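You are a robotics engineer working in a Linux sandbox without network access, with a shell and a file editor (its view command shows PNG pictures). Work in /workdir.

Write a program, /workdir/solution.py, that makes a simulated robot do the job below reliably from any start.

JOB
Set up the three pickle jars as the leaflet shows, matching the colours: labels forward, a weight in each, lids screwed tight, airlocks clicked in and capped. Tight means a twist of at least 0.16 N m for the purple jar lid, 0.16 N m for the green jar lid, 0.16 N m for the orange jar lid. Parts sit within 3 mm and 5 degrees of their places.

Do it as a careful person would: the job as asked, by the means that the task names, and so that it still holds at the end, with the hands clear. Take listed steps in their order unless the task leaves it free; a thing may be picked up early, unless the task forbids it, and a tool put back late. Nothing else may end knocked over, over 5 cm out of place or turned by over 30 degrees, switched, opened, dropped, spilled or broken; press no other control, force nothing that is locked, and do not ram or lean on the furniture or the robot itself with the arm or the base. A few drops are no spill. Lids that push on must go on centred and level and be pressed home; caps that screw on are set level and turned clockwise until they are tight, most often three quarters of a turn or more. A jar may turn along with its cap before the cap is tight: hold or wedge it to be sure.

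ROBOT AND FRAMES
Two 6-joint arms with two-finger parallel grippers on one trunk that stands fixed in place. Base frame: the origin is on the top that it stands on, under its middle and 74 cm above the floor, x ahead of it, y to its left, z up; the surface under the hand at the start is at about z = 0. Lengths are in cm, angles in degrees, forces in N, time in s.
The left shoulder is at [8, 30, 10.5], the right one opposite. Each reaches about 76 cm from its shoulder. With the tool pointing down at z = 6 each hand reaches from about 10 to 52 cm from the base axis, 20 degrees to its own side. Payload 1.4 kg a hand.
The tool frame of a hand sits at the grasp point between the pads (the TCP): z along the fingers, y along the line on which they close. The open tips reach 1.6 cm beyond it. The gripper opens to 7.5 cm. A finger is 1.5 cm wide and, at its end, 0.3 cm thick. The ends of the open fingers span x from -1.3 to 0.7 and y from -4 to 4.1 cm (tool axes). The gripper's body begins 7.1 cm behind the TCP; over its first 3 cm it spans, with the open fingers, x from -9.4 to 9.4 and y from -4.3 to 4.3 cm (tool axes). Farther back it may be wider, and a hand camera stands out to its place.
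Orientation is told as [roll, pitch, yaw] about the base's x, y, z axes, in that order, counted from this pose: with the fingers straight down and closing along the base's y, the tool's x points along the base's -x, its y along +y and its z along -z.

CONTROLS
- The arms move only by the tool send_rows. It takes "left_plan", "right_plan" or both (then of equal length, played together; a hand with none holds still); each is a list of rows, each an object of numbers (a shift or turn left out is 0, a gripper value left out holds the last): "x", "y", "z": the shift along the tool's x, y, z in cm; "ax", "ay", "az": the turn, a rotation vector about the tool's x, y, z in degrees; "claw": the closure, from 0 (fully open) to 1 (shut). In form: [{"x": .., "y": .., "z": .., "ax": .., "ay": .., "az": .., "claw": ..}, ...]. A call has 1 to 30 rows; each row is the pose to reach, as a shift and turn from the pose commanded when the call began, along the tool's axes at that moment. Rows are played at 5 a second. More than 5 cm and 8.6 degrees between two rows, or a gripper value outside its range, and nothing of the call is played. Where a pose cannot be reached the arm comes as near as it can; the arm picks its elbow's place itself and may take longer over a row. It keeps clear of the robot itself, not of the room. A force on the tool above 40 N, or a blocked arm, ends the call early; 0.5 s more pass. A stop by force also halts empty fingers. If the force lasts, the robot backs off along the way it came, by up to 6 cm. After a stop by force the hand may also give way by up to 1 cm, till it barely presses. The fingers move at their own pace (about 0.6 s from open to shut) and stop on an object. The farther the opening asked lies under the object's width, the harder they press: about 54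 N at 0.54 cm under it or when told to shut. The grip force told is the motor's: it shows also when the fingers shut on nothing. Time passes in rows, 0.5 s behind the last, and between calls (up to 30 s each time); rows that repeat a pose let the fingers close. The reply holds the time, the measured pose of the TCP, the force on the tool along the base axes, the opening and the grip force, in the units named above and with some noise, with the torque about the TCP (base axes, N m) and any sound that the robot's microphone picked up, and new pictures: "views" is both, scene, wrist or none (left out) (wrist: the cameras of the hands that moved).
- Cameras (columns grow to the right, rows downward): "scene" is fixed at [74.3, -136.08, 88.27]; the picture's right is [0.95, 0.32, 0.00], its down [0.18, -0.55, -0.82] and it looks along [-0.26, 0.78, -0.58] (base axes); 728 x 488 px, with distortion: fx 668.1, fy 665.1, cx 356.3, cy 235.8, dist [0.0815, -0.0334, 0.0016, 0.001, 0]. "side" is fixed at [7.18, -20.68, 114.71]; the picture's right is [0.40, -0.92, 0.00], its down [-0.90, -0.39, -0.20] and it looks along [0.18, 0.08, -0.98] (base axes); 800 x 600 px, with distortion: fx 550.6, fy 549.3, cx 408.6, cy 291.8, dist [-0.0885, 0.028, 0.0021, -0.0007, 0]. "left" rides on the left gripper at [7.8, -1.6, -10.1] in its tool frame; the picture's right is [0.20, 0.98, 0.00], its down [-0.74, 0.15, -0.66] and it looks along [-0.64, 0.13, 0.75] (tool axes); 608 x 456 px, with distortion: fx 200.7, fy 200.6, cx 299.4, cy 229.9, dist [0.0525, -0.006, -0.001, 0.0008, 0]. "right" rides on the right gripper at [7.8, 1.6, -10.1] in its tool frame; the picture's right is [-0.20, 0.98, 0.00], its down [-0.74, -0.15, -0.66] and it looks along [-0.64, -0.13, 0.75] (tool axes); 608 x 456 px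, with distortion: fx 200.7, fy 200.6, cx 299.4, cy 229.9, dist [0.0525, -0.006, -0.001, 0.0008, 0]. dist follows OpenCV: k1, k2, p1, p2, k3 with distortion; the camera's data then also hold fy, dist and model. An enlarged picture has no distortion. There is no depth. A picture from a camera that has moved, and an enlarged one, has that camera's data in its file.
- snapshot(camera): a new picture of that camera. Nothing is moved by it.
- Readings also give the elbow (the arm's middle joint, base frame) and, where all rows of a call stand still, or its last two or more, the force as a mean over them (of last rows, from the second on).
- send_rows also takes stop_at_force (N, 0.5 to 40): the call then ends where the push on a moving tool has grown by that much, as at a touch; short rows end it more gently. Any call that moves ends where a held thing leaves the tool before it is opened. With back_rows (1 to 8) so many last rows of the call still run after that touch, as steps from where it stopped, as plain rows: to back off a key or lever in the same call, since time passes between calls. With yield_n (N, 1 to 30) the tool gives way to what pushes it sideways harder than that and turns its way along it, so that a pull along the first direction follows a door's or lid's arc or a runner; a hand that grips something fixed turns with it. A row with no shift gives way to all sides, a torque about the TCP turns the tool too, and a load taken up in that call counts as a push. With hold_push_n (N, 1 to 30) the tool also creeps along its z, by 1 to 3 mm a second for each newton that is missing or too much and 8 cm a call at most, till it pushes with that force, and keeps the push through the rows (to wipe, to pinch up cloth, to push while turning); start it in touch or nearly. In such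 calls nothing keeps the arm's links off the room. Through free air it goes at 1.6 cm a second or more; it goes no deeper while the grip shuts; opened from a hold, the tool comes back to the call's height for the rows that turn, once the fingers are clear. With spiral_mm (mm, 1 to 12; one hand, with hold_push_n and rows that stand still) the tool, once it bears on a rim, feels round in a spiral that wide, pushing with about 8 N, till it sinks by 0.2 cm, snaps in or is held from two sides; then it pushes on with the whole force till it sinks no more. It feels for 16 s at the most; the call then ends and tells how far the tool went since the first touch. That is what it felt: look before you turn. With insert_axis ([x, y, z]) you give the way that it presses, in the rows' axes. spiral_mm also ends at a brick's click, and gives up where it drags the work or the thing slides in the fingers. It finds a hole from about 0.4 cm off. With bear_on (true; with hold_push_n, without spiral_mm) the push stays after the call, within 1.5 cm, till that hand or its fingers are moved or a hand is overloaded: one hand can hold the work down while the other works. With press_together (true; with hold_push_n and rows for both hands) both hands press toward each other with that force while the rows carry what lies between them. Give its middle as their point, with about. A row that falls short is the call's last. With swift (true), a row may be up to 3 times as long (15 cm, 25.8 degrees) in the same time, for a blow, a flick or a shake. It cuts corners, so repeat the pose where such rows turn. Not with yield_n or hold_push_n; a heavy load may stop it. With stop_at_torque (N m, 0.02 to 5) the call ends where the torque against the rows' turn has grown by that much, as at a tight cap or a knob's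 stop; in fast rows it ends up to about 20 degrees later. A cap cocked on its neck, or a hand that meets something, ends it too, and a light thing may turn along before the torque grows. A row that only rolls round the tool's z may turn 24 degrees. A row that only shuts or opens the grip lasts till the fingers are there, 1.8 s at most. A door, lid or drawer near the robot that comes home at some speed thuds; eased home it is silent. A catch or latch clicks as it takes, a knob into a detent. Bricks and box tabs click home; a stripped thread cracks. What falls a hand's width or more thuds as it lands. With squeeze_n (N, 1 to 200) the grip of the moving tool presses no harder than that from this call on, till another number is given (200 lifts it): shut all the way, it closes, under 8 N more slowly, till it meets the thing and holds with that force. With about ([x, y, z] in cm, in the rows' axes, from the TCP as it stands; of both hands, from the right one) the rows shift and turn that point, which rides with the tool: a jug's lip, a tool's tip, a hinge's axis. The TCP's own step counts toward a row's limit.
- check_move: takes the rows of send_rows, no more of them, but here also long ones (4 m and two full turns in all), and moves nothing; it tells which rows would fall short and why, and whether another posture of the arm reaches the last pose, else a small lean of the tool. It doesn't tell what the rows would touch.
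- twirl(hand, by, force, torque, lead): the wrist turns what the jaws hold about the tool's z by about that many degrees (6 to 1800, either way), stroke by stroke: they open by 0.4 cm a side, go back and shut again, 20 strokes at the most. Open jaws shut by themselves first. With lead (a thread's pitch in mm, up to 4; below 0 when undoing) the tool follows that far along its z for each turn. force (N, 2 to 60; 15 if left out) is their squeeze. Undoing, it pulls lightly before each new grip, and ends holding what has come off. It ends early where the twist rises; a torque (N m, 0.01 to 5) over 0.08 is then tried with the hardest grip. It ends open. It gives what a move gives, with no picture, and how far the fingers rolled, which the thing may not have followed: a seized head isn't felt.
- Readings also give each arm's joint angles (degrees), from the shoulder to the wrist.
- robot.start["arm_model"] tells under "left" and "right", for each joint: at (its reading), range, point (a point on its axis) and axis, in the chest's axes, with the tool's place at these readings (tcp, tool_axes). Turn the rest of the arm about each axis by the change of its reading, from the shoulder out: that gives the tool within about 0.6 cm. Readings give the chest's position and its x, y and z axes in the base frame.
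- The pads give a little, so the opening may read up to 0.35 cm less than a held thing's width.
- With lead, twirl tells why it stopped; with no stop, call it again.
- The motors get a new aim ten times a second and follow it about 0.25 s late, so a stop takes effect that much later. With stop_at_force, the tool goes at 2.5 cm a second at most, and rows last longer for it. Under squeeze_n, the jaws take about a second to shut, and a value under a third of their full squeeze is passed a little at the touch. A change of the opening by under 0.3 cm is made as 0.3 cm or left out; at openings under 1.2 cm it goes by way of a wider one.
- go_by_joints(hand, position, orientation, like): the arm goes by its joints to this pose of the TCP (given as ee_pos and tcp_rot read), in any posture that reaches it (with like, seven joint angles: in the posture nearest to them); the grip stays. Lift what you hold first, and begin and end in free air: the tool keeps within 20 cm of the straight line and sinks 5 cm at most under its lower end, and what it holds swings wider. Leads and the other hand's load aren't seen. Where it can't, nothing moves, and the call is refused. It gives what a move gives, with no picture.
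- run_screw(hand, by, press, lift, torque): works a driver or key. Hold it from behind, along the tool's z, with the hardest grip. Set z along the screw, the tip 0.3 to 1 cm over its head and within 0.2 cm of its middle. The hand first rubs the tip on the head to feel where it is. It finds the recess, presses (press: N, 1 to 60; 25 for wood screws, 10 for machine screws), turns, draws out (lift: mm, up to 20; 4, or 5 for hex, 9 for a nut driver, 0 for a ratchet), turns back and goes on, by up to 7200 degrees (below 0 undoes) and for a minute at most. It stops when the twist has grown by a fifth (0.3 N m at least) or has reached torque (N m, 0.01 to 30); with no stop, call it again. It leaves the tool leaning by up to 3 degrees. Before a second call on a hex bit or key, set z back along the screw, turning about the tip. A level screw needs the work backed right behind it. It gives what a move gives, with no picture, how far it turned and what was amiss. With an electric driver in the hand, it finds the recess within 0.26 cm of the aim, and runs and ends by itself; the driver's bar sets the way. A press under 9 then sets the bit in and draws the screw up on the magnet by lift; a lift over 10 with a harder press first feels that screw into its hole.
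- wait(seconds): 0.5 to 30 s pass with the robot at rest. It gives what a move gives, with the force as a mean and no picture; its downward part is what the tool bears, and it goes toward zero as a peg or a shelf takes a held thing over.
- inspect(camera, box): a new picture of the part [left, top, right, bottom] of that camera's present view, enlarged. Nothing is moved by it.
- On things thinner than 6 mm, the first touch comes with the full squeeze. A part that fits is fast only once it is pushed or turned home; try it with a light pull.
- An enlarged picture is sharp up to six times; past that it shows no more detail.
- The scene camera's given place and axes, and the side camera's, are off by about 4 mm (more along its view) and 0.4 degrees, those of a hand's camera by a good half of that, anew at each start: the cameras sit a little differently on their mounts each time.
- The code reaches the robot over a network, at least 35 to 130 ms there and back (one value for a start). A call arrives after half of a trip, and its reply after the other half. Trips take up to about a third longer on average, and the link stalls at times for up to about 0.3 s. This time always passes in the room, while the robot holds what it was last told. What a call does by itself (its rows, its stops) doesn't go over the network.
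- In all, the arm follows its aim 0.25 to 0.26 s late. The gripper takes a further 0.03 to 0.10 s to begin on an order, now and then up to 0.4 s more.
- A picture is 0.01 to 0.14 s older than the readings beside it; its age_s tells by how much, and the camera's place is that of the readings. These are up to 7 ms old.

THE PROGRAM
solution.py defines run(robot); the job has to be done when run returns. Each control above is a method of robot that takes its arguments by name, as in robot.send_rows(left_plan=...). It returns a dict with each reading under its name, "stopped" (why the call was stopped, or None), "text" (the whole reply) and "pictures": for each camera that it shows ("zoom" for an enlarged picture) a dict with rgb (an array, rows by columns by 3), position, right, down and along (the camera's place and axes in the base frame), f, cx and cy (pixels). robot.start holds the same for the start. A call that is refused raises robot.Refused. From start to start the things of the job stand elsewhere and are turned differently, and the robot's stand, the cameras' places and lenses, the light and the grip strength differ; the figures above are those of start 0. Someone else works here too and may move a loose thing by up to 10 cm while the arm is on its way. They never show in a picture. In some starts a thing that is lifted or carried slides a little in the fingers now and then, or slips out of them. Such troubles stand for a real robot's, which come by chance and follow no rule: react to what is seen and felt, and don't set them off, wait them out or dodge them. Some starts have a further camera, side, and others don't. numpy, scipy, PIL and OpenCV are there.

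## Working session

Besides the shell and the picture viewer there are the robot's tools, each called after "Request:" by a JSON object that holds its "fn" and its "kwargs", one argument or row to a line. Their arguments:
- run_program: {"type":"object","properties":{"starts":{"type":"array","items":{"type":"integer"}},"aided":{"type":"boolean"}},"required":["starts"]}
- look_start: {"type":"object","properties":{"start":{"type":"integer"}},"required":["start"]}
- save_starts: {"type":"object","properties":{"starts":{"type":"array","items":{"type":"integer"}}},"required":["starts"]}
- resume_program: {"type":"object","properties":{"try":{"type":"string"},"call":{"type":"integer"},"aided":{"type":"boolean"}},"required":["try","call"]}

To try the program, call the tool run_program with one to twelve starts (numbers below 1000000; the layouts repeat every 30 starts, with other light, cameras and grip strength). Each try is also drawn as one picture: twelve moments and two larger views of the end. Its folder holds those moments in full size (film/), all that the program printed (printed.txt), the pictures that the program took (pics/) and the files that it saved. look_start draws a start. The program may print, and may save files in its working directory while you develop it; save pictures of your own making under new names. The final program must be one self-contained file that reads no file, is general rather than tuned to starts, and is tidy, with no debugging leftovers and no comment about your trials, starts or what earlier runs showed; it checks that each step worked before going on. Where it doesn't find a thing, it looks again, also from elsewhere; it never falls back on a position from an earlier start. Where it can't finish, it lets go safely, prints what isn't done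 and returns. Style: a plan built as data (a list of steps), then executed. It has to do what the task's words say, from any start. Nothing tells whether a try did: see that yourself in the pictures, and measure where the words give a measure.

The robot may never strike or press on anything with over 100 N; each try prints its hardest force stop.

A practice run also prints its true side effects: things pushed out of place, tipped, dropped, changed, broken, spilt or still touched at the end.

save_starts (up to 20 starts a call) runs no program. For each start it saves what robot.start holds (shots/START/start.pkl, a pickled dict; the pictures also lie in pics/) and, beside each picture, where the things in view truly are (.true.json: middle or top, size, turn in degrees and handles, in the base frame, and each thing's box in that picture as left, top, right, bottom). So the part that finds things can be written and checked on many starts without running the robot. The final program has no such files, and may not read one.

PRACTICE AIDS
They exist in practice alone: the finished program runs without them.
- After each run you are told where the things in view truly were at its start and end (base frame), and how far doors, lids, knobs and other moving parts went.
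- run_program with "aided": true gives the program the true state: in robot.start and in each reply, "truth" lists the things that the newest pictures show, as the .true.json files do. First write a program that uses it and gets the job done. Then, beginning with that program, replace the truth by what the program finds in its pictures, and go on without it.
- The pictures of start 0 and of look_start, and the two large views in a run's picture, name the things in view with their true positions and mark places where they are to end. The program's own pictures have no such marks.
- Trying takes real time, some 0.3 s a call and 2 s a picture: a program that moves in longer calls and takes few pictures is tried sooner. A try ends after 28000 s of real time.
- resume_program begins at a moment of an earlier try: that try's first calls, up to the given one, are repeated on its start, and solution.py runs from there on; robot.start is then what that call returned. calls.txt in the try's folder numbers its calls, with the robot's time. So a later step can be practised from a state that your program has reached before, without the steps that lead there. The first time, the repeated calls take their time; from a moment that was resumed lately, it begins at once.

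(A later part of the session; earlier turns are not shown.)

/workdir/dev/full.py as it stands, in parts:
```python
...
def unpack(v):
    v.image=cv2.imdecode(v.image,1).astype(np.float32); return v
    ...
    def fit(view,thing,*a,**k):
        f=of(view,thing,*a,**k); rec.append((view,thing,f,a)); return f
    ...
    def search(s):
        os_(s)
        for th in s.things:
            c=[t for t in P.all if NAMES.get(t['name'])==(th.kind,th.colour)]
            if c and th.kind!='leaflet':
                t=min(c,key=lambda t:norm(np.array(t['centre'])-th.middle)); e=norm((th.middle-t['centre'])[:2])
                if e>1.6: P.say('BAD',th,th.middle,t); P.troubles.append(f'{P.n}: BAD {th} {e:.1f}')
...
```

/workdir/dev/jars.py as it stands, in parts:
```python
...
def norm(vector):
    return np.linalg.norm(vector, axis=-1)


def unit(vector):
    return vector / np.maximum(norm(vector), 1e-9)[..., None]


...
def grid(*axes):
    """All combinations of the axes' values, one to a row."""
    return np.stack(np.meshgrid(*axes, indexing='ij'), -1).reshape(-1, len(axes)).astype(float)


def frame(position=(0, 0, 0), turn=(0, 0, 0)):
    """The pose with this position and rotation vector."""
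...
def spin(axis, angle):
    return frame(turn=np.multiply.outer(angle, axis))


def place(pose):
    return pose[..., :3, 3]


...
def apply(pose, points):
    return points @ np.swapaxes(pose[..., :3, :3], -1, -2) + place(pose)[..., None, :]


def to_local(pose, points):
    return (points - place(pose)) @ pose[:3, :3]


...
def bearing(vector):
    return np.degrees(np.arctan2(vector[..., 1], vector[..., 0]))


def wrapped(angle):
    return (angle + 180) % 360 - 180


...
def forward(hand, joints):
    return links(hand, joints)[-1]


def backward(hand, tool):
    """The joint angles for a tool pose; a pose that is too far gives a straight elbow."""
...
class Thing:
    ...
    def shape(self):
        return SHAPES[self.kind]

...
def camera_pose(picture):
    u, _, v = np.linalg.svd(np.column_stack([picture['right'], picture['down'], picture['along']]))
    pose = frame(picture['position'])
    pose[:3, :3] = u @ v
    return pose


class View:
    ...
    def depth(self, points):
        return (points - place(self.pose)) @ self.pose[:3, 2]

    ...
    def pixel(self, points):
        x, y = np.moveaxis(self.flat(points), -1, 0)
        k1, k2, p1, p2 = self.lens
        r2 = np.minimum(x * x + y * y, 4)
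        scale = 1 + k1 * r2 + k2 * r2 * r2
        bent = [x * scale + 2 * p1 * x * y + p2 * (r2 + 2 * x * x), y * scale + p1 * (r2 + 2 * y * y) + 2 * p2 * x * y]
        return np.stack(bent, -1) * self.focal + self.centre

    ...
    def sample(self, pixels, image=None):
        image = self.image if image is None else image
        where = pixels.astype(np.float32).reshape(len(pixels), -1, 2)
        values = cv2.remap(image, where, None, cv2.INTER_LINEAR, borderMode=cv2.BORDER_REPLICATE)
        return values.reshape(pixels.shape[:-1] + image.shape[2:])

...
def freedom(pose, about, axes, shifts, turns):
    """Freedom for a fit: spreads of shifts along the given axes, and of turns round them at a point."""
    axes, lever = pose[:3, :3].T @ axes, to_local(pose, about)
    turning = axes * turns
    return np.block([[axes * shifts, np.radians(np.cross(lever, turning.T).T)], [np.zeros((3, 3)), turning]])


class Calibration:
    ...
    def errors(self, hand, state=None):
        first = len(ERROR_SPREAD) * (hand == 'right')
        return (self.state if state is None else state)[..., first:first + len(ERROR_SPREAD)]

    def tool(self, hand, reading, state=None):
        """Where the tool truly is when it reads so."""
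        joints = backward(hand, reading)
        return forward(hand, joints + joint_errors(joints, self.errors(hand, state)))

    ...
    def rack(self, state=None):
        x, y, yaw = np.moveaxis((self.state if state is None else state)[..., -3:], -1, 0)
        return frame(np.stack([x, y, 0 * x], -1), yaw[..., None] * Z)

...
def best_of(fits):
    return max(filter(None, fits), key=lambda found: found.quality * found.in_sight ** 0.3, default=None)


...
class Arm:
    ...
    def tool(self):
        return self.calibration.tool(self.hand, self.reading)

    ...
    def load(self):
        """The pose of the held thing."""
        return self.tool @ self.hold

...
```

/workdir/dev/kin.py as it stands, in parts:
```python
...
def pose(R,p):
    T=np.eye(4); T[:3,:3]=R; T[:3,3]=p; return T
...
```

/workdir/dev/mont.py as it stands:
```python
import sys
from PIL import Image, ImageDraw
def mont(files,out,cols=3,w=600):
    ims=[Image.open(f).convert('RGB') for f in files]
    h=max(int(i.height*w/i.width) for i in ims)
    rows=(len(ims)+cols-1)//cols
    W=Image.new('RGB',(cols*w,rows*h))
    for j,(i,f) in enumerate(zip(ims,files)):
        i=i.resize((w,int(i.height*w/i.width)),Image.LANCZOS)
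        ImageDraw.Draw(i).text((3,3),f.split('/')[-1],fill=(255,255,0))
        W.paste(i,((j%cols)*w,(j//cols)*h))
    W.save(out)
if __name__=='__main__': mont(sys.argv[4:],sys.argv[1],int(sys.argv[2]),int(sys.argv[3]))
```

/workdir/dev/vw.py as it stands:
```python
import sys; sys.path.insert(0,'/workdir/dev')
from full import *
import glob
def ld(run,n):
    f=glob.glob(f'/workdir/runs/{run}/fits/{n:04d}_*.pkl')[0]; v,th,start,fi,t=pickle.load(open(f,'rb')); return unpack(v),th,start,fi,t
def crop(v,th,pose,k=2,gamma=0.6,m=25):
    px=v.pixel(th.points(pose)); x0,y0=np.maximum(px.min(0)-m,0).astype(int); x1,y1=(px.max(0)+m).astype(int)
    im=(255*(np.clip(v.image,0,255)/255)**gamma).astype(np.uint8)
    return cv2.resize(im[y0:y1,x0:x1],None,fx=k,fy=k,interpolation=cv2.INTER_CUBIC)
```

View /tmp/a.png

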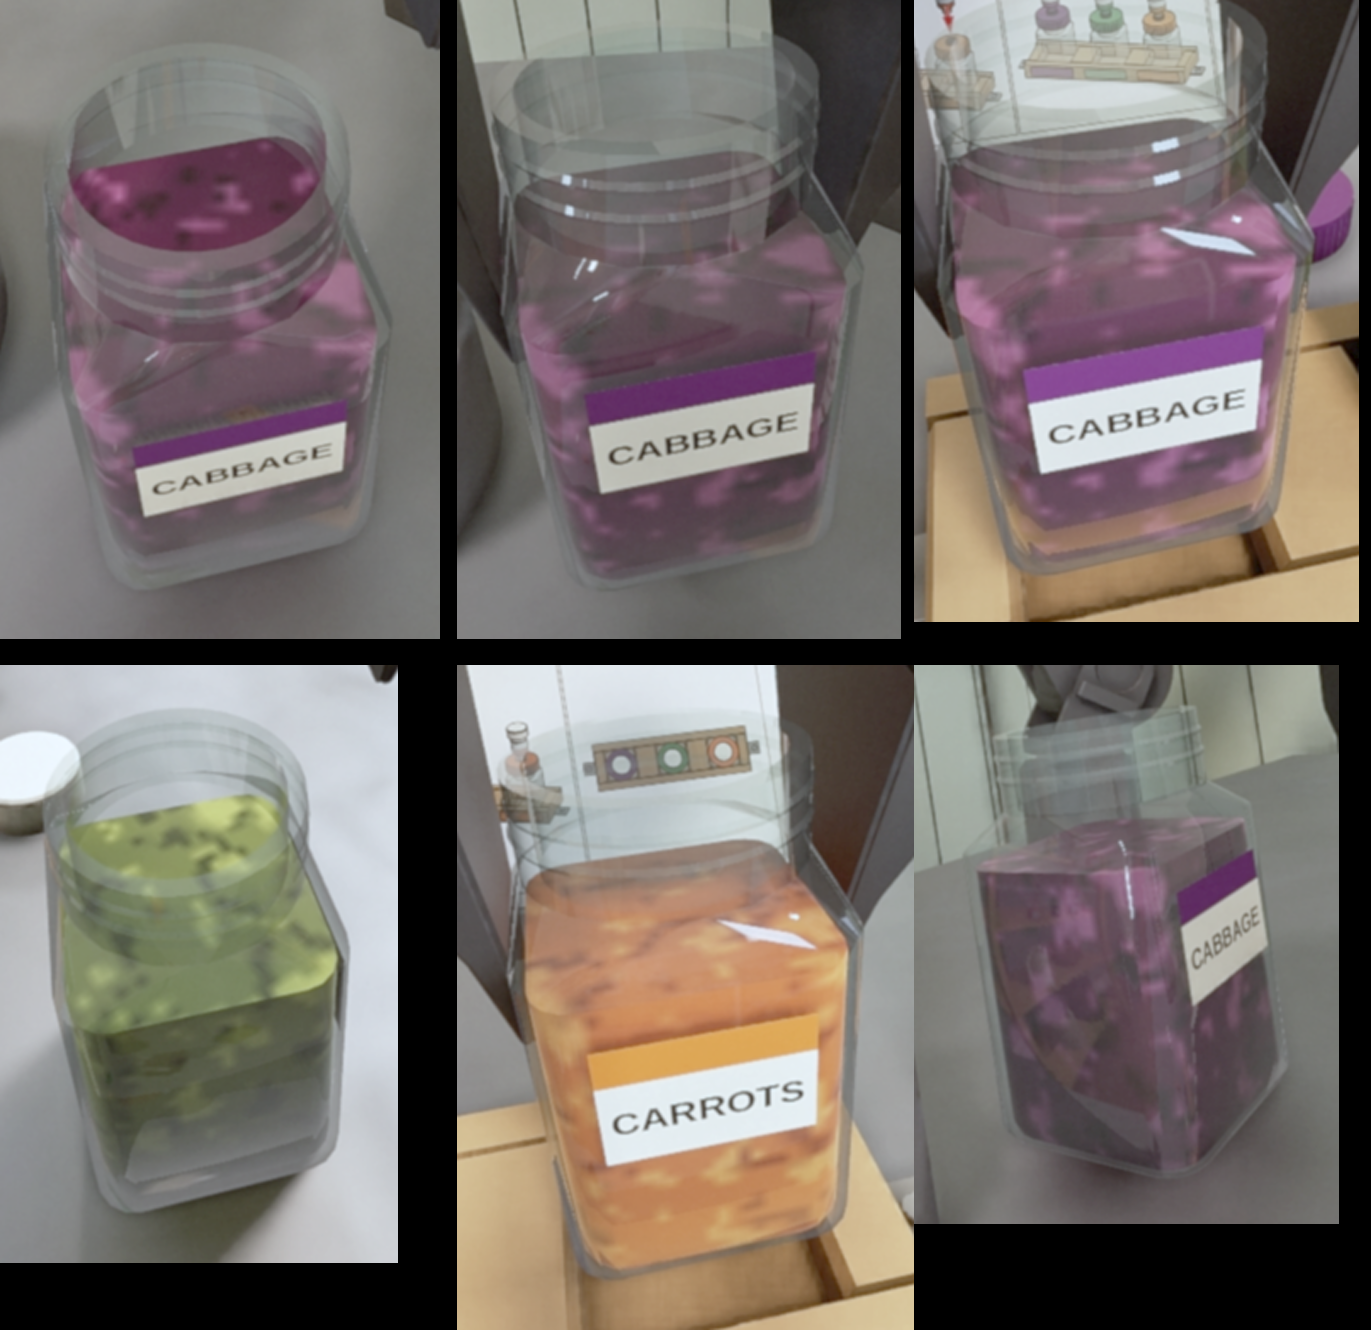

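```bash
cd /workdir/dev; python - <<'EOF'
from vw import *
rows=[]
for run in ('025_start29','025_start0','025_start7'):
  for fn in sorted(glob.glob(f'/workdir/runs/{run}/fits/*measure*_jar.pkl')):
    v,th,s,f,t=pickle.load(open(fn,'rb'))
    if t is None or f.quality<0.6 or v.depth(place(f.pose))>35 or t['tilt']>3: continue
    k=round(wrapped(t['yaw']-bearing(f.pose[:3,0]))/90); pose=f.pose@spin(Z,90*k)
    sq=unit(place(pose@frame([0,-2.8,4.2]))-place(v.pose))@pose[:3,1]
    if sq<0.45: continue
    v=unpack(v); xs=np.arange(-2.8,2.8,0.02); zs=np.arange(2,7,0.02)
    pts=apply(pose,grid(xs,(-2.8,),zs)); im=v.sample(v.pixel(pts).reshape(len(xs),len(zs),2)).min(-1)
    def edges(p,a):
        g=np.gradient(cv2.GaussianBlur(p[:,None],(0,0),1)[:,0]); return a[g.argmax()],a[g.argmin()]
    px=np.percentile(im[:,(zs>3.6)&(zs<4.6)],80,axis=1); pz=np.percentile(im[abs(xs)<1.7],80,axis=0)
    rows.append((*edges(px,xs),*edges(pz,zs),sq)); print(run,fn.split('/')[-1][:18],th.colour,np.array(rows[-1]),'q %.2f'%f.quality)
print(np.median(rows,0))
EOF
```

```text
025_start29 0123_measure_jar.p orange [2.54 1.88 6.52 4.82 0.49] q 0.68
025_start29 0125_measure_jar.p orange [2.54 1.88 6.52 4.82 0.48] q 0.68
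025_start29 0132_measure_held_ orange [ 2.54 -2.72  6.48  4.94  0.69] q 0.79
025_start29 0135_measure_held_ orange [-1.82  1.88  3.24  5.    0.68] q 0.67
025_start29 0140_measure_held_ orange [-1.82  1.9   3.18  4.92  0.69] q 0.68
025_start29 0146_measure_held_ orange [-1.82  1.88  3.18  4.92  0.69] q 0.65
025_start29 0153_measure_jar.p orange [-1.82  1.84  3.22  4.96  0.45] q 0.61
025_start29 0157_measure_jar.p orange [-1.84  1.8   3.4   5.1   0.93] q 0.63
025_start0 0499_measure_jar.p orange [0.14 1.76 3.18 4.92 0.52] q 0.66
025_start0 0506_measure_jar.p orange [-1.88  1.76  3.22  4.94  0.7 ] q 0.71
025_start0 0622_measure_held_ green [ 2.52 -2.74  3.22  4.98  0.68] q 0.68
025_start0 0625_measure_held_ green [2.52 1.9  3.22 4.96 0.68] q 0.64
025_start0 0628_measure_held_ green [2.52 1.9  3.22 4.96 0.68] q 0.64
025_start0 0672_measure_held_ green [2.52 1.9  3.22 4.98 0.68] q 0.64
025_start0 0710_measure_jar.p green [-1.82  1.88  3.12  4.88  0.46] q 0.63
025_start0 0711_measure_jar.p green [-1.82  1.88  3.12  4.88  0.46] q 0.64
025_start7 0442_measure_jar.p green [-1.68  1.98  3.14  4.86  0.54] q 0.66
[-1.68  1.88  3.22  4.94  0.68]
```

```bash
cd /workdir; cat > dev/lg.py <<'EOF'
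import sys,re,glob
run,a,b=sys.argv[1],int(sys.argv[2]),int(sys.argv[3]); pat=sys.argv[4] if len(sys.argv)>4 else '.'; w=int(sys.argv[5]) if len(sys.argv)>5 else 170
for l in open(glob.glob(f'/workdir/runs/{run}*/log.txt')[0] if '_' not in run else f'/workdir/runs/{run}/log.txt'):
    m=re.match(r'\[(\d+)\]',l)
    if not m or not a<=int(m[1])<=b or 'BAD' in l and 'BAD' not in pat or not re.search(pat,l): continue
    l=re.sub(r"'name': |'size': [^]]*], |stops so far.*|'insert_axis': [^]]*],?|send_rows |, 'stop_at_force': 9.0| T \[[^]]*\]| t \d+\.\d|[{}',]",'',l.rstrip())
    l=re.sub(r"right_plan: ",'R',l).replace('left_plan: ','L'); l=re.sub(r'\[ +','[',l); l=re.sub(r' +\]',']',l); l=re.sub(' +',' ',l); l=re.sub(r'(?<=\d)\.(?=[ \]])','',l).replace('-0 ','0 ').replace('-0]','0]').replace('measure_held','held').replace('measure ','m ')
    print(l[:w])
EOF
python dev/lg.py 025_start4 0 30 'sight|!!|==' ; python dev/lg.py 025_start4 89 200 '==|!!|measure|~|hold_push|STOP'
```

```text
[0] == survey
[5] == calibrate right
[7] sight_rack rack ok q 0.63 vis 0.93 moved [0 1.3 -2 3.9 -2.5 1] at [35.41 -20.62 -0.8] lean 4.6 right
[9] sight_rack rack ok q 0.79 vis 0.83 moved [0 -0.1 0.2 0.1 -0.3 -0.1] at [38.13 -20.01 1.42] lean 0.3 right
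[11] sight_rack rack ok q 0.85 vis 0.72 moved [-0.2 0.1 0 0.2 0 -0.2] at [38.57 -20.19 1.25] lean 0.2 right
[13] sight_rack rack ok q 0.64 vis 0.98 moved [-0.1 -0.1 0 -0.2 -0.1 -0.1] at [38.68 -20.13 1.18] lean 0.2 right
[15] sight_rack rack ok q 0.71 vis 0.77 moved [0.1 0.1 -0.2 0.4 -0.2 0.2] at [38.62 -19.9 1.01] lean 0.4 right
[17] sight_rack rack ok q 0.68 vis 1.00 moved [0.1 0.4 -0.3 0.9 -0.4 0] at [38.32 -20.08 0.94] lean 0.9 right
[20] sight_rack rack ok q 0.64 vis 1.00 moved [0.1 0.1 -0.1 0.1 0 0.2] at [38.57 -19.81 1.11] lean 0.2 right
[22] sight_rack rack ok q 0.70 vis 1.00 moved [0 0.1 0 0 -0.1 0.1] at [38.61 -19.87 1.21] lean 0.1 right
[25] == search
[89] == lay_out
[91] == drag orange airlock@[69.19 -51.39 1.55] Drag(right cost 5.0 gain [-2.58 2.06 0] tilt 50)
[95] m orange airlock ok q 0.49 vis 1.00 moved [0.4 0.4 -0.2 -0.1 0.9 0.6] at [69.67 -51.38 1.97] lean 89.8 err [2.37 -0.18 0.47] tilt 90 yaw 118.0 117 right
[98] R6 hold_push_n: 2 pos [69.2 -51.77 1.91] F [-0.75 0.11 1.81] w 0.0 40.7
[99] R14 hold_push_n: 2 pos [66.84 -49.97 1.87] F [3.2 -2.5 3.3] w 0.0 40.7
[102] ~ orange airlock [67.3 -51.2 1.5] -> [65.2 -49.0 1.5] yaw 118.0 -159.0 tilt 90
[102] m orange airlock ok q 0.52 vis 1.00 moved [0.4 -0.1 -0.3 -7.5 0 -1] at [67.58 -49.38 1.98] lean 89.9 err [2.38 -0.38 0.48] tilt 90 yaw -159.0 110 right
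[104] == drag orange airlock@[67.58 -49.38 1.55] Drag(right cost 5.8 gain [-1.6 -0.58 0] tilt 50)
[107] m orange airlock ok q 0.58 vis 1.00 moved [0.2 0 0.1 1.1 -0.2 0.3] at [67.47 -49.31 1.73] lean 90.1 err [2.27 -0.31 0.23] tilt 90 yaw -159.0 111 right
[109] R6 hold_push_n: 2 pos [67.13 -48.44 1.86] F [-0.43 0.1 2.02] w 0.0 40.1
[110] R11 hold_push_n: 2 pos [65.16 -48.16 2.01] F [3.9 -1.3 2.3] w 0.0 40.9
[113] ~ orange airlock [65.2 -49.0 1.5] -> [63.1 -49.2 1.5] yaw -159.0 -161.0 tilt 90
[113] m orange airlock ok q 0.64 vis 1.00 moved [0.5 -0.5 0.4 -2.3 -0.9 1.2] at [65.37 -49.65 2.03] lean 91.1 err [2.27 -0.45 0.53] tilt 90 yaw -161.0 109 right
[115] == drag orange airlock@[65.37 -49.65 1.55] Drag(right cost 4.5 gain [-2.19 2.46 0] tilt 50)
[118] m orange airlock ok q 0.49 vis 1.00 moved [0.4 0 0.2 0.1 0.1 1] at [65.33 -49.48 1.95] lean 90.9 err [2.23 -0.28 0.45] tilt 90 yaw -161.0 109 right
[120] R6 hold_push_n: 2 pos [64.43 -50.23 2.44] F [-0.98 0.01 1.96] w 0.0 41.3
[121] R14 hold_push_n: 2 pos [62.01 -47.87 2.55] F [3.7 -2.5 3.2] w 0.0 40.6
[124] ~ orange airlock [63.1 -49.2 1.5] -> [61.2 -46.7 1.5] yaw -161.0 -171.0 tilt 90
[124] m orange airlock ok q 0.54 vis 1.00 moved [0.4 -0.4 0.1 -9.4 1.1 -1.1] at [63.27 -46.92 2.01] lean 90.2 err [2.07 -0.22 0.51] tilt 90 yaw -171.0 99 right
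[126] m weight ok q 0.73 vis 1.00 moved [0 0.1 0 0 0 0] at [34.06 -41.87 1.17] lean 0.0 err [1.86 0.03 -0.03] tilt 0 yaw -66.0 0 side
[127] == pick orange airlock@[63.27 -46.92 1.55] Move(right cost 3.3 final to [16.65 -32 1.48] tilts [25.09 22])
[131] m orange airlock ok q 0.51 vis 0.83 moved [0 0.3 -0.5 -0.7 -1.4 -0.4] at [63.73 -47.34 1.52] lean 91.4 err [2.53 -0.64 0.02] tilt 90 yaw -171.0 98 right
[136] ~ orange airlock [61.2 -46.7 1.5] -> [61.1 -46.7 1.5] yaw -171.0 -171.0 tilt 90
[136] m orange airlock NO q 0.09 vis 0.78 moved [0.5 -1.1 0.1 1.2 1.4 -0.8] at [62.51 -47.4 1.85] lean 90.3 err [1.41 -0.7 0.35] tilt 90 yaw -171.0 100 right
[136] == lose orange airlock@[63.73 -47.34 1.55]
[136] !! lose the orange airlock is no longer where it was
[136] !! pick the orange airlock is no longer where it was
[136] !! lay_out the orange airlock is no longer where it was
[136] == recover
[139] == search
[140] ~ orange airlock [61.1 -46.7 1.5] -> [59.9 -46.8 1.5] yaw -171.0 -172.0 tilt 90
[149] == lay_out
[151] == drag green airlock@[72.75 -33.11 1.47] Drag(right cost 5.3 gain [-3.15 -0.98 0] tilt 50)
[154] !! drag the right arm did not get there: None
[154] !! lay_out the right arm did not get there: None
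[154] == recover
[158] == search
[158] == lay_out
[159] ~ green airlock [70.9 -33.1 1.5] -> [71.1 -33.3 1.5] yaw 9.0 -80.0 tilt 90
[160] m weight ok q 0.74 vis 1.00 moved [0 0 0 0 0 0] at [34.06 -41.87 1.17] lean 0.0 err [1.86 0.03 -0.03] tilt 0 yaw -66.0 0 side
[161] m orange airlock ok q 0.53 vis 1.00 moved [0 -0.1 0.2 -0.6 -0.5 0.2] at [61.72 -46.84 1.55] lean 90.3 err [1.82 -0.04 0.05] tilt 90 yaw -172.0 98 side
[162] == drag green airlock@[72.75 -33.11 1.47] Drag(right cost 5.3 gain [-3.15 -0.98 0] tilt 50)
[165] !! drag the right arm did not get there: None
[165] !! lay_out the right arm did not get there: None
[165] == recover
[169] == search
[169] == lay_out
[170] ~ green airlock [71.1 -33.3 1.5] -> [71.5 -34.3 1.5] yaw -80.0 -77.0 tilt 90
[171] m weight ok q 0.73 vis 1.00 moved [0 0 0 0 0 0] at [34.06 -41.87 1.16] lean 0.0 err [1.86 0.03 -0.04] tilt 0 yaw -66.0 0 side
[172] m orange airlock ok q 0.53 vis 1.00 moved [0 0 0 0 0 0.3] at [61.72 -46.84 1.55] lean 90.3 err [1.82 -0.04 0.05] tilt 90 yaw -172.0 98 side
[173] == drag green airlock@[72.75 -33.11 1.47] Drag(right cost 5.3 gain [-3.15 -0.98 0] tilt 50)
[177] ~ green airlock [71.5 -34.3 1.5] -> [73.1 -41.1 1.5] yaw -77.0 98.0 tilt 90
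[177] m green airlock NO q 0.00 vis 1.00 moved [0 0 0 0 0 0] at [72.75 -33.11 1.47] lean 89.7 err [-0.35 7.99 -0.03] tilt 90 yaw 98.0 9 right
[177] == lose green airlock@[72.75 -33.11 1.47]
[177] !! lose the green airlock is no longer where it was
[177] !! drag the green airlock is no longer where it was
[177] !! lay_out the green airlock is no longer where it was
[177] == recover
[181] == search
[183] == lay_out
[185] m weight ok q 0.74 vis 1.00 moved [0 0 0 0 0 0] at [34.06 -41.87 1.17] lean 0.0 err [1.86 0.03 -0.03] tilt 0 yaw -66.0 0 side
[186] m orange airlock ok q 0.52 vis 1.00 moved [0 0 0 -0.1 -0.1 0] at [61.72 -46.84 1.56] lean 90.4 err [1.82 -0.04 0.06] tilt 90 yaw -172.0 98 side
[187] == clear_for green airlock@[74.9 -41.11 1.47] Drag(right cost 5.7 gain [-3.24 -0.62 0] tilt 56) [stand@[64.18 -37.25 0.9]]
[189] m weight ok q 0.72 vis 1.00 moved [0 0 0 0 0 0] at [34.06 -41.87 1.17] lean 0.0 err [1.86 0.03 -0.03] tilt 0 yaw -66.0 0 side
[190] m orange airlock ok q 0.53 vis 1.00 moved [0 0 0 0.1 0.1 0.1] at [61.72 -46.84 1.56] lean 90.2 err [1.82 -0.04 0.06] tilt 90 yaw -172.0 98 side
[191] == pick stand@[64.18 -37.25 0.9] Move(right cost 3.3 final to [56 -52 0] tilts [40 40])
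[195] !! pick the right arm did not get there: None
[195] !! clear_for the right arm did not get there: None
[195] !! lay_out the right arm did not get there: None
[195] == recover
[198] == search
[198] == lay_out
[199] ~ green airlock [73.1 -41.1 1.5] -> [73.5 -41.0 1.5] yaw 98.0 97.0 tilt 90
[199] ~ airlock stand [62.2 -37.5 0.9] -> [63.2 -37.6 0.9] yaw -45.0 -46.0 tilt 0
[200] m weight ok q 0.73 vis 1.00 moved [0 0 0 0 0 0] at [34.06 -41.87 1.16] lean 0.1 err [1.86 0.03 -0.04] tilt 0 yaw -66.0 0 side
```

```bash
cd /workdir; python dev/lg.py 025_start4 127 139 '.' 200| grep -v '!!'; python dev/lg.py 025_start4 151 156 'R[0-9]' 260;python dev/lg.py 025_start4 191 196 'R[0-9]' 260; cd runs/025_start4/fits;  python ../../../dev/mont.py /tmp/a.png 3 520 0007*.jpg 0009*.jpg 0015*.jpg 0017*.jpg 0131*.jpg 0136*.jpg
```

```text
[127] == pick orange airlock@[63.27 -46.92 1.55] Move(right cost 3.3 final to [16.65 -32 1.48] tilts [25.09 22])
[128] R2 pos [61.98 -47.72 6.46] F [0.84 -0.05 -1.07] w 4.47 0.1
[129] R18 pos [61.28 -45.27 6.28] F [3.4 0.1 1.0] w 4.47 0.2
[130] R1 pos [61.74 -45.47 6.38] F [-4.2 0.1 -1.2] w 4.47 0.0
[131] m orange airlock ok q 0.51 vis 0.83 moved [0 0.3 -0.5 -0.7 -1.4 -0.4] at [63.73 -47.34 1.52] lean 91.4 err [2.53 -0.64 0.02] tilt 90 yaw -171.0 98 right
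[132] R2 pos [61.02 -45.78 4.96] F [1.4 -0.7 -0.2] w 4.47 0.1
[133] R3 pos [62.24 -46.01 6.81] F [-0.6 0.5 0.9] w 4.47 0.0
[134] R2 pos [61.55 -45.93 5.74] F [-1.9 -0.1 -0.2] w 4.47 0.1
[135] R1 pos [61.81 -45.95 5.84] F [-1.3 -0.4 1.3] w 4.47 0.0
[136] ~ orange airlock [61.2 -46.7 1.5] -> [61.1 -46.7 1.5] yaw -171.0 -171.0 tilt 90
[136] m orange airlock NO q 0.09 vis 0.78 moved [0.5 -1.1 0.1 1.2 1.4 -0.8] at [62.51 -47.4 1.85] lean 90.3 err [1.41 -0.7 0.35] tilt 90 yaw -171.0 100 right
[136] == lose orange airlock@[63.73 -47.34 1.55]
[136] == recover
[137] wait seconds: 0.5 pos [61.15 -45.85 4.98] F [0.48 0.27 -1.3] w 4.47 0.0
[138] wait seconds: 0.5 pos [61.3 -45.88 5.13] F [1.37 -0.31 -1.17] w 4.47 0.0
[139] R6 pos [57.83 -45.47 6.59] F [2.6 -0.2 0.8] w 4.47 0.1
[139] == search
```

View /tmp/a.png

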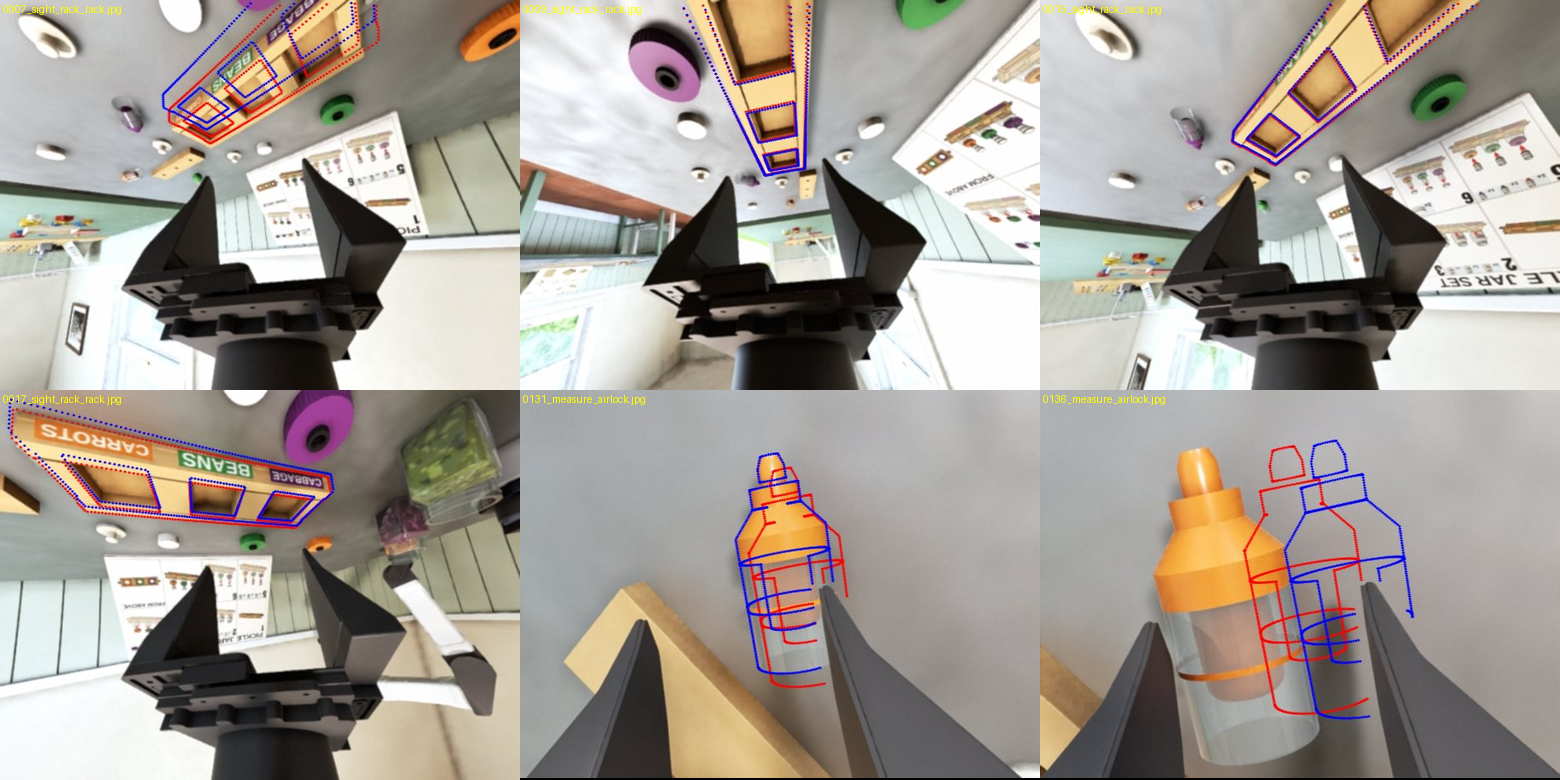

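```bash
cd /workdir; sed -n '131,139p' runs/025_start4/calls.txt | cut -c1-330; python dev/lg.py 025_start4 152 156 'R' 260;python dev/lg.py 025_start4 192 196 'R' 260; ls runs/025_start4/pics | grep -E '^1(3[0-9])'; cd dev; python - <<'EOF'
from vw import *
import json
n,B,_=pickle.load(open(glob.glob('/workdir/runs/025_start4/cp_00*')[0],'rb'))
print(B.calibration.errors('right'), B.calibration.state[-3:]); print(np.sqrt(np.diag(B.calibration.covariance))[18:])
for f in sorted(glob.glob('/workdir/runs/025_start4/pics/13[0-7]*.json')):
    j=json.load(open(f)); 
    if 'true' in f: continue
    T=camera_pose(j)@np.linalg.inv(B.calibration.mounts['right']); q=backward('right',T)
    print(f[-14:],j.get('age_s'),place(T),q,place(forward('right',q)),place(B.calibration.tool('right',T)))
EOF
```

```text
131 178.4 s inspect
132 180.0 s send_rows
133 181.2 s send_rows
134 182.2 s send_rows
135 183.3 s send_rows
136 183.5 s inspect
137 184.8 s wait
138 185.9 s wait
139 187.8 s send_rows
131_zoom.json
131_zoom.png
132_side.json
132_side.png
133_scene.json
133_scene.png
136_zoom.json
136_zoom.png
[ 0.05 -0.02 -0.6  -3.94  0.53 -0.1  -0.   -0.07 -0.18 -0.49 -0.21  0.01 -0.07  0.02 -0.23  0.06 -0.1  -0.  ] [ 38.72 -19.86 315.01]
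[0.72 0.3  0.57 0.44 0.12 0.43 0.01 0.39 0.9  0.47 0.38 0.46 0.11 0.06 0.16 0.18 0.19 0.25 0.22 0.42 0.81]
/131_zoom.json 0.093 [ 65.01 -47.98   5.78] [-11.7   42.68  81.05   6.76   4.36 -86.94] [ 65.01 -47.98   5.78] [ 66.29 -48.35   7.72]
/132_side.json 0.082 [  2.03 -28.54 130.3 ] [-164.03   10.22   13.78  211.08    4.73  -14.9 ] [ 15.74 -24.61  51.12] [ 15.09 -24.62  49.69]
133_scene.json 0.07 [ 48.06 -89.66  59.85] [-58.45  64.84  13.78 193.51 -19.36 -12.36] [ 23.29 -49.32  37.61] [ 22.93 -48.99  36.21]
/136_zoom.json 0.091 [ 64.26 -50.11   5.73] [ -8.36  59.85  45.78  36.95  28.95 -61.46] [ 64.26 -50.11   5.73] [ 65.6  -50.39   7.12]
```

```bash
cd /workdir; grep -E '^\[(15[2-4]|19[2-5])\] send' runs/025_start4/log.txt | cut -c1-250; cd dev; python - <<'EOF'
from vw import *
import json
n,B,_=pickle.load(open(glob.glob('/workdir/runs/025_start4/cp_00*')[0],'rb'))
calls=[l.split() for l in open('/workdir/runs/025_start4/calls.txt') if l[0].isdigit()]
pc=[int(c[0]) for c in calls if c[3] in('inspect','snapshot')]
fs=sorted(f for f in glob.glob('/workdir/runs/025_start4/pics/*.json') if 'true' not in f and '/000_' not in f)
print(len(pc),len(fs))
for c,f in zip(pc,fs):
    if c in (95,131,136,177):
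        j=json.load(open(f)); T=camera_pose(j)@np.linalg.inv(B.calibration.mounts['right']); q=backward('right',T)
        print(c,f[-14:],j.get('age_s'),place(T),q,place(forward('right',q)),place(B.calibration.tool('right',T)))
EOF
```

```text
[152] send_rows {'right_plan': 2} t 203.9 pos [57.9, -45.4, 6.9] F [-1.18, -0.08, -0.4] T [-0.03, 0.02, -0.03] w 0.0 41.3
[153] send_rows {'right_plan': 18} t 208.3 pos [76.08, -32.5, 8.25] F [-6.0, 0.7, 7.8] T [0.01, 0.0, -0.01] w 0.0 40.9
[154] send_rows {'right_plan': 4} t 209.8 pos [73.82, -32.32, 3.67] F [-4.8, -0.7, 1.9] T [0.02, -0.08, -0.01] w 0.0 40.5
[192] send_rows {'right_plan': 2} t 258.2 pos [72.28, -32.35, 4.0] F [0.71, 0.12, 0.11] T [0.01, 0.03, 0.0] w 6.18 0.0
[193] send_rows {'right_plan': 30} t 265.1 pos [57.83, -36.28, 9.3] F [2.2, 0.1, -0.2] T [0.04, 0.06, 0.02] w 6.18 0.1
[194] send_rows {'right_plan': 7} t 267.1 pos [62.72, -36.75, 6.42] F [-7.0, 0.2, 10.5] T [0.2, -0.17, 0.11] w 6.15 0.1
[195] send_rows {'right_plan': 2} t 268.2 pos [60.98, -36.51, 3.52] F [-3.6, -0.5, -1.4] T [-0.01, 0.0, -0.01] w 6.18 0.1
172 172
95 /110_zoom.json 0.089 [ 68.07 -51.6    5.1 ] [-19.3   53.54  59.12  24.03  14.02 102.99] [ 68.07 -51.6    5.1 ] [ 69.4  -52.18   6.99]
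131 /150_zoom.json 0.088 [ 61.87 -45.42   6.59] [  -6.38   63.89   27.7    73.31   17.81 -105.91] [ 61.87 -45.42   6.59] [ 63.45 -45.69   7.63]
136 /156_zoom.json 0.07 [ 61.83 -45.85   5.75] [  -6.54   69.89   17.68   78.83   18.88 -105.59] [ 61.83 -45.85   5.75] [ 63.4  -46.13   6.74]
177 /200_zoom.json 0.1 [ 74.53 -32.35   5.3 ] [  -2.16   63.9    39.2    33.3   -15.25 -102.67] [ 74.53 -32.35   5.3 ] [ 75.93 -32.49   7.23]
```

```bash
cd /workdir/dev; cat > errdata.py <<'EOF'
from vw import *
import json,re
RACK={0:(40.3,-23.4,-45),4:(36.7,-19.8,-45),29:(36.7,-19.8,-45)}
def collect(run):
    d=f'/workdir/runs/{run}'; n,B,_=pickle.load(open(glob.glob(d+'/cp_00*')[0],'rb'))
    calls=[l.split() for l in open(d+'/calls.txt') if l[0].isdigit()]
    pc=[int(c[0]) for c in calls if c[3] in('inspect','snapshot')]
    fs=dict(zip(pc,sorted((f for f in glob.glob(d+'/pics/*.json') if 'true' not in f and '/000_' not in f),key=lambda f:int(f.split('/')[-1].split('_')[0]))))
    out=[]
    for fn in sorted(glob.glob(d+'/fits/*.pkl')):
        c,tag=int(fn.split('/')[-1][:4]),fn.split('/')[-1][5:-4]
        if 'held' in tag or 'stand' in tag: continue
        v,th,s,f,t=pickle.load(open(fn,'rb'))
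        if v.depth(place(f.pose))>45 or f.quality<0.5 or f.in_sight<0.6: continue
        j=json.load(open(fs[c])); C=camera_pose(j)
        hand=min(BASES,key=lambda h:0) if False else 'right'
        T=C@np.linalg.inv(B.calibration.mounts[hand]); q=backward(hand,T)
        if q[2]<35: continue
        v=unpack(v)
        if th.kind=='rack':
            g=best_of(fit(v,th,p,freedom(p,place(v.pose),np.eye(3),[0.7]*3,[1.5]*3),(20,10,6,4,3,3)) for p in (s,f.pose,B.calibration.rack()))
            if g.quality>0.55: out.append((c,'rack',q,np.linalg.inv(v.pose)@g.pose,None))
        elif t and t['tilt'] in(0,90) and 'identify' not in tag or t and th.kind in('lid','weight','cap') and norm(place(f.pose)[:2]-t['centre'][:2])<3.5 and f.quality>0.65:
            p=f.pose; mid=place(p@frame(th.shape.middle*Z))
            g=fit(v,th,p,freedom(p,mid,np.eye(3),[1.]*3,[1,1,0.01 if th.kind in ROUND else 3]),(6,4,3,3))
            if g.quality>0.5 and not (th.kind=='jar' and th.colour=='purple'):
                m=place(g.pose)+g.pose[:3,2]*{'jar':4.7,'weight':1.225}.get(th.kind,th.shape.middle)
                out.append((c,th.kind,q,to_local(v.pose,m),np.array(t['centre'])))
    return B.calibration.mounts['right'],out
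if __name__=='__main__':
    D={}
    for r in sys.argv[1:]:
        D[r]=collect(r); print(r,collections.Counter(o[1] for o in D[r][1]))
    pickle.dump(D,open('/workdir/dev/errdata.pkl','wb'))
EOF
export OMP_NUM_THREADS=1; time python errdata.py 025_start0 025_start4 025_start29 025_start7
```

```text
025_start0 Counter({'airlock': 47, 'jar': 25, 'rack': 16, 'weight': 3})
025_start4 Counter({'rack': 8, 'airlock': 4, 'weight': 3})
025_start29 Counter({'jar': 18, 'rack': 10})
025_start7 Counter({'rack': 22, 'jar': 12})
real	0m16.931s
user	0m15.434s
sys	0m1.143s
```

```bash
cd /workdir && wc -l src/* dev/*.py
```

```text
   167 src/a_geometry.py
   109 src/b_robot.py
   104 src/c_things.py
   272 src/d_vision.py
   135 src/e_finding.py
   180 src/f_arm.py
   270 src/g_planning.py
   179 src/h_bench.py
   239 src/i_finder.py
   189 src/j_handling.py
   226 src/k_job.py
    13 dev/aided.py
    42 dev/common.py
    12 dev/dbg.py
    20 dev/dims.py
    34 dev/errdata.py
    41 dev/exp.py
    69 dev/full.py
    90 dev/harness.py
  2070 dev/jars.py
    75 dev/kin.py
     8 dev/lg.py
    32 dev/mock.py
    71 dev/mockjob.py
    13 dev/mont.py
    32 dev/prop.py
    14 dev/refit.py
    35 dev/survey_dev.py
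   136 dev/vis.py
     9 dev/vw.py
  4886 total
```

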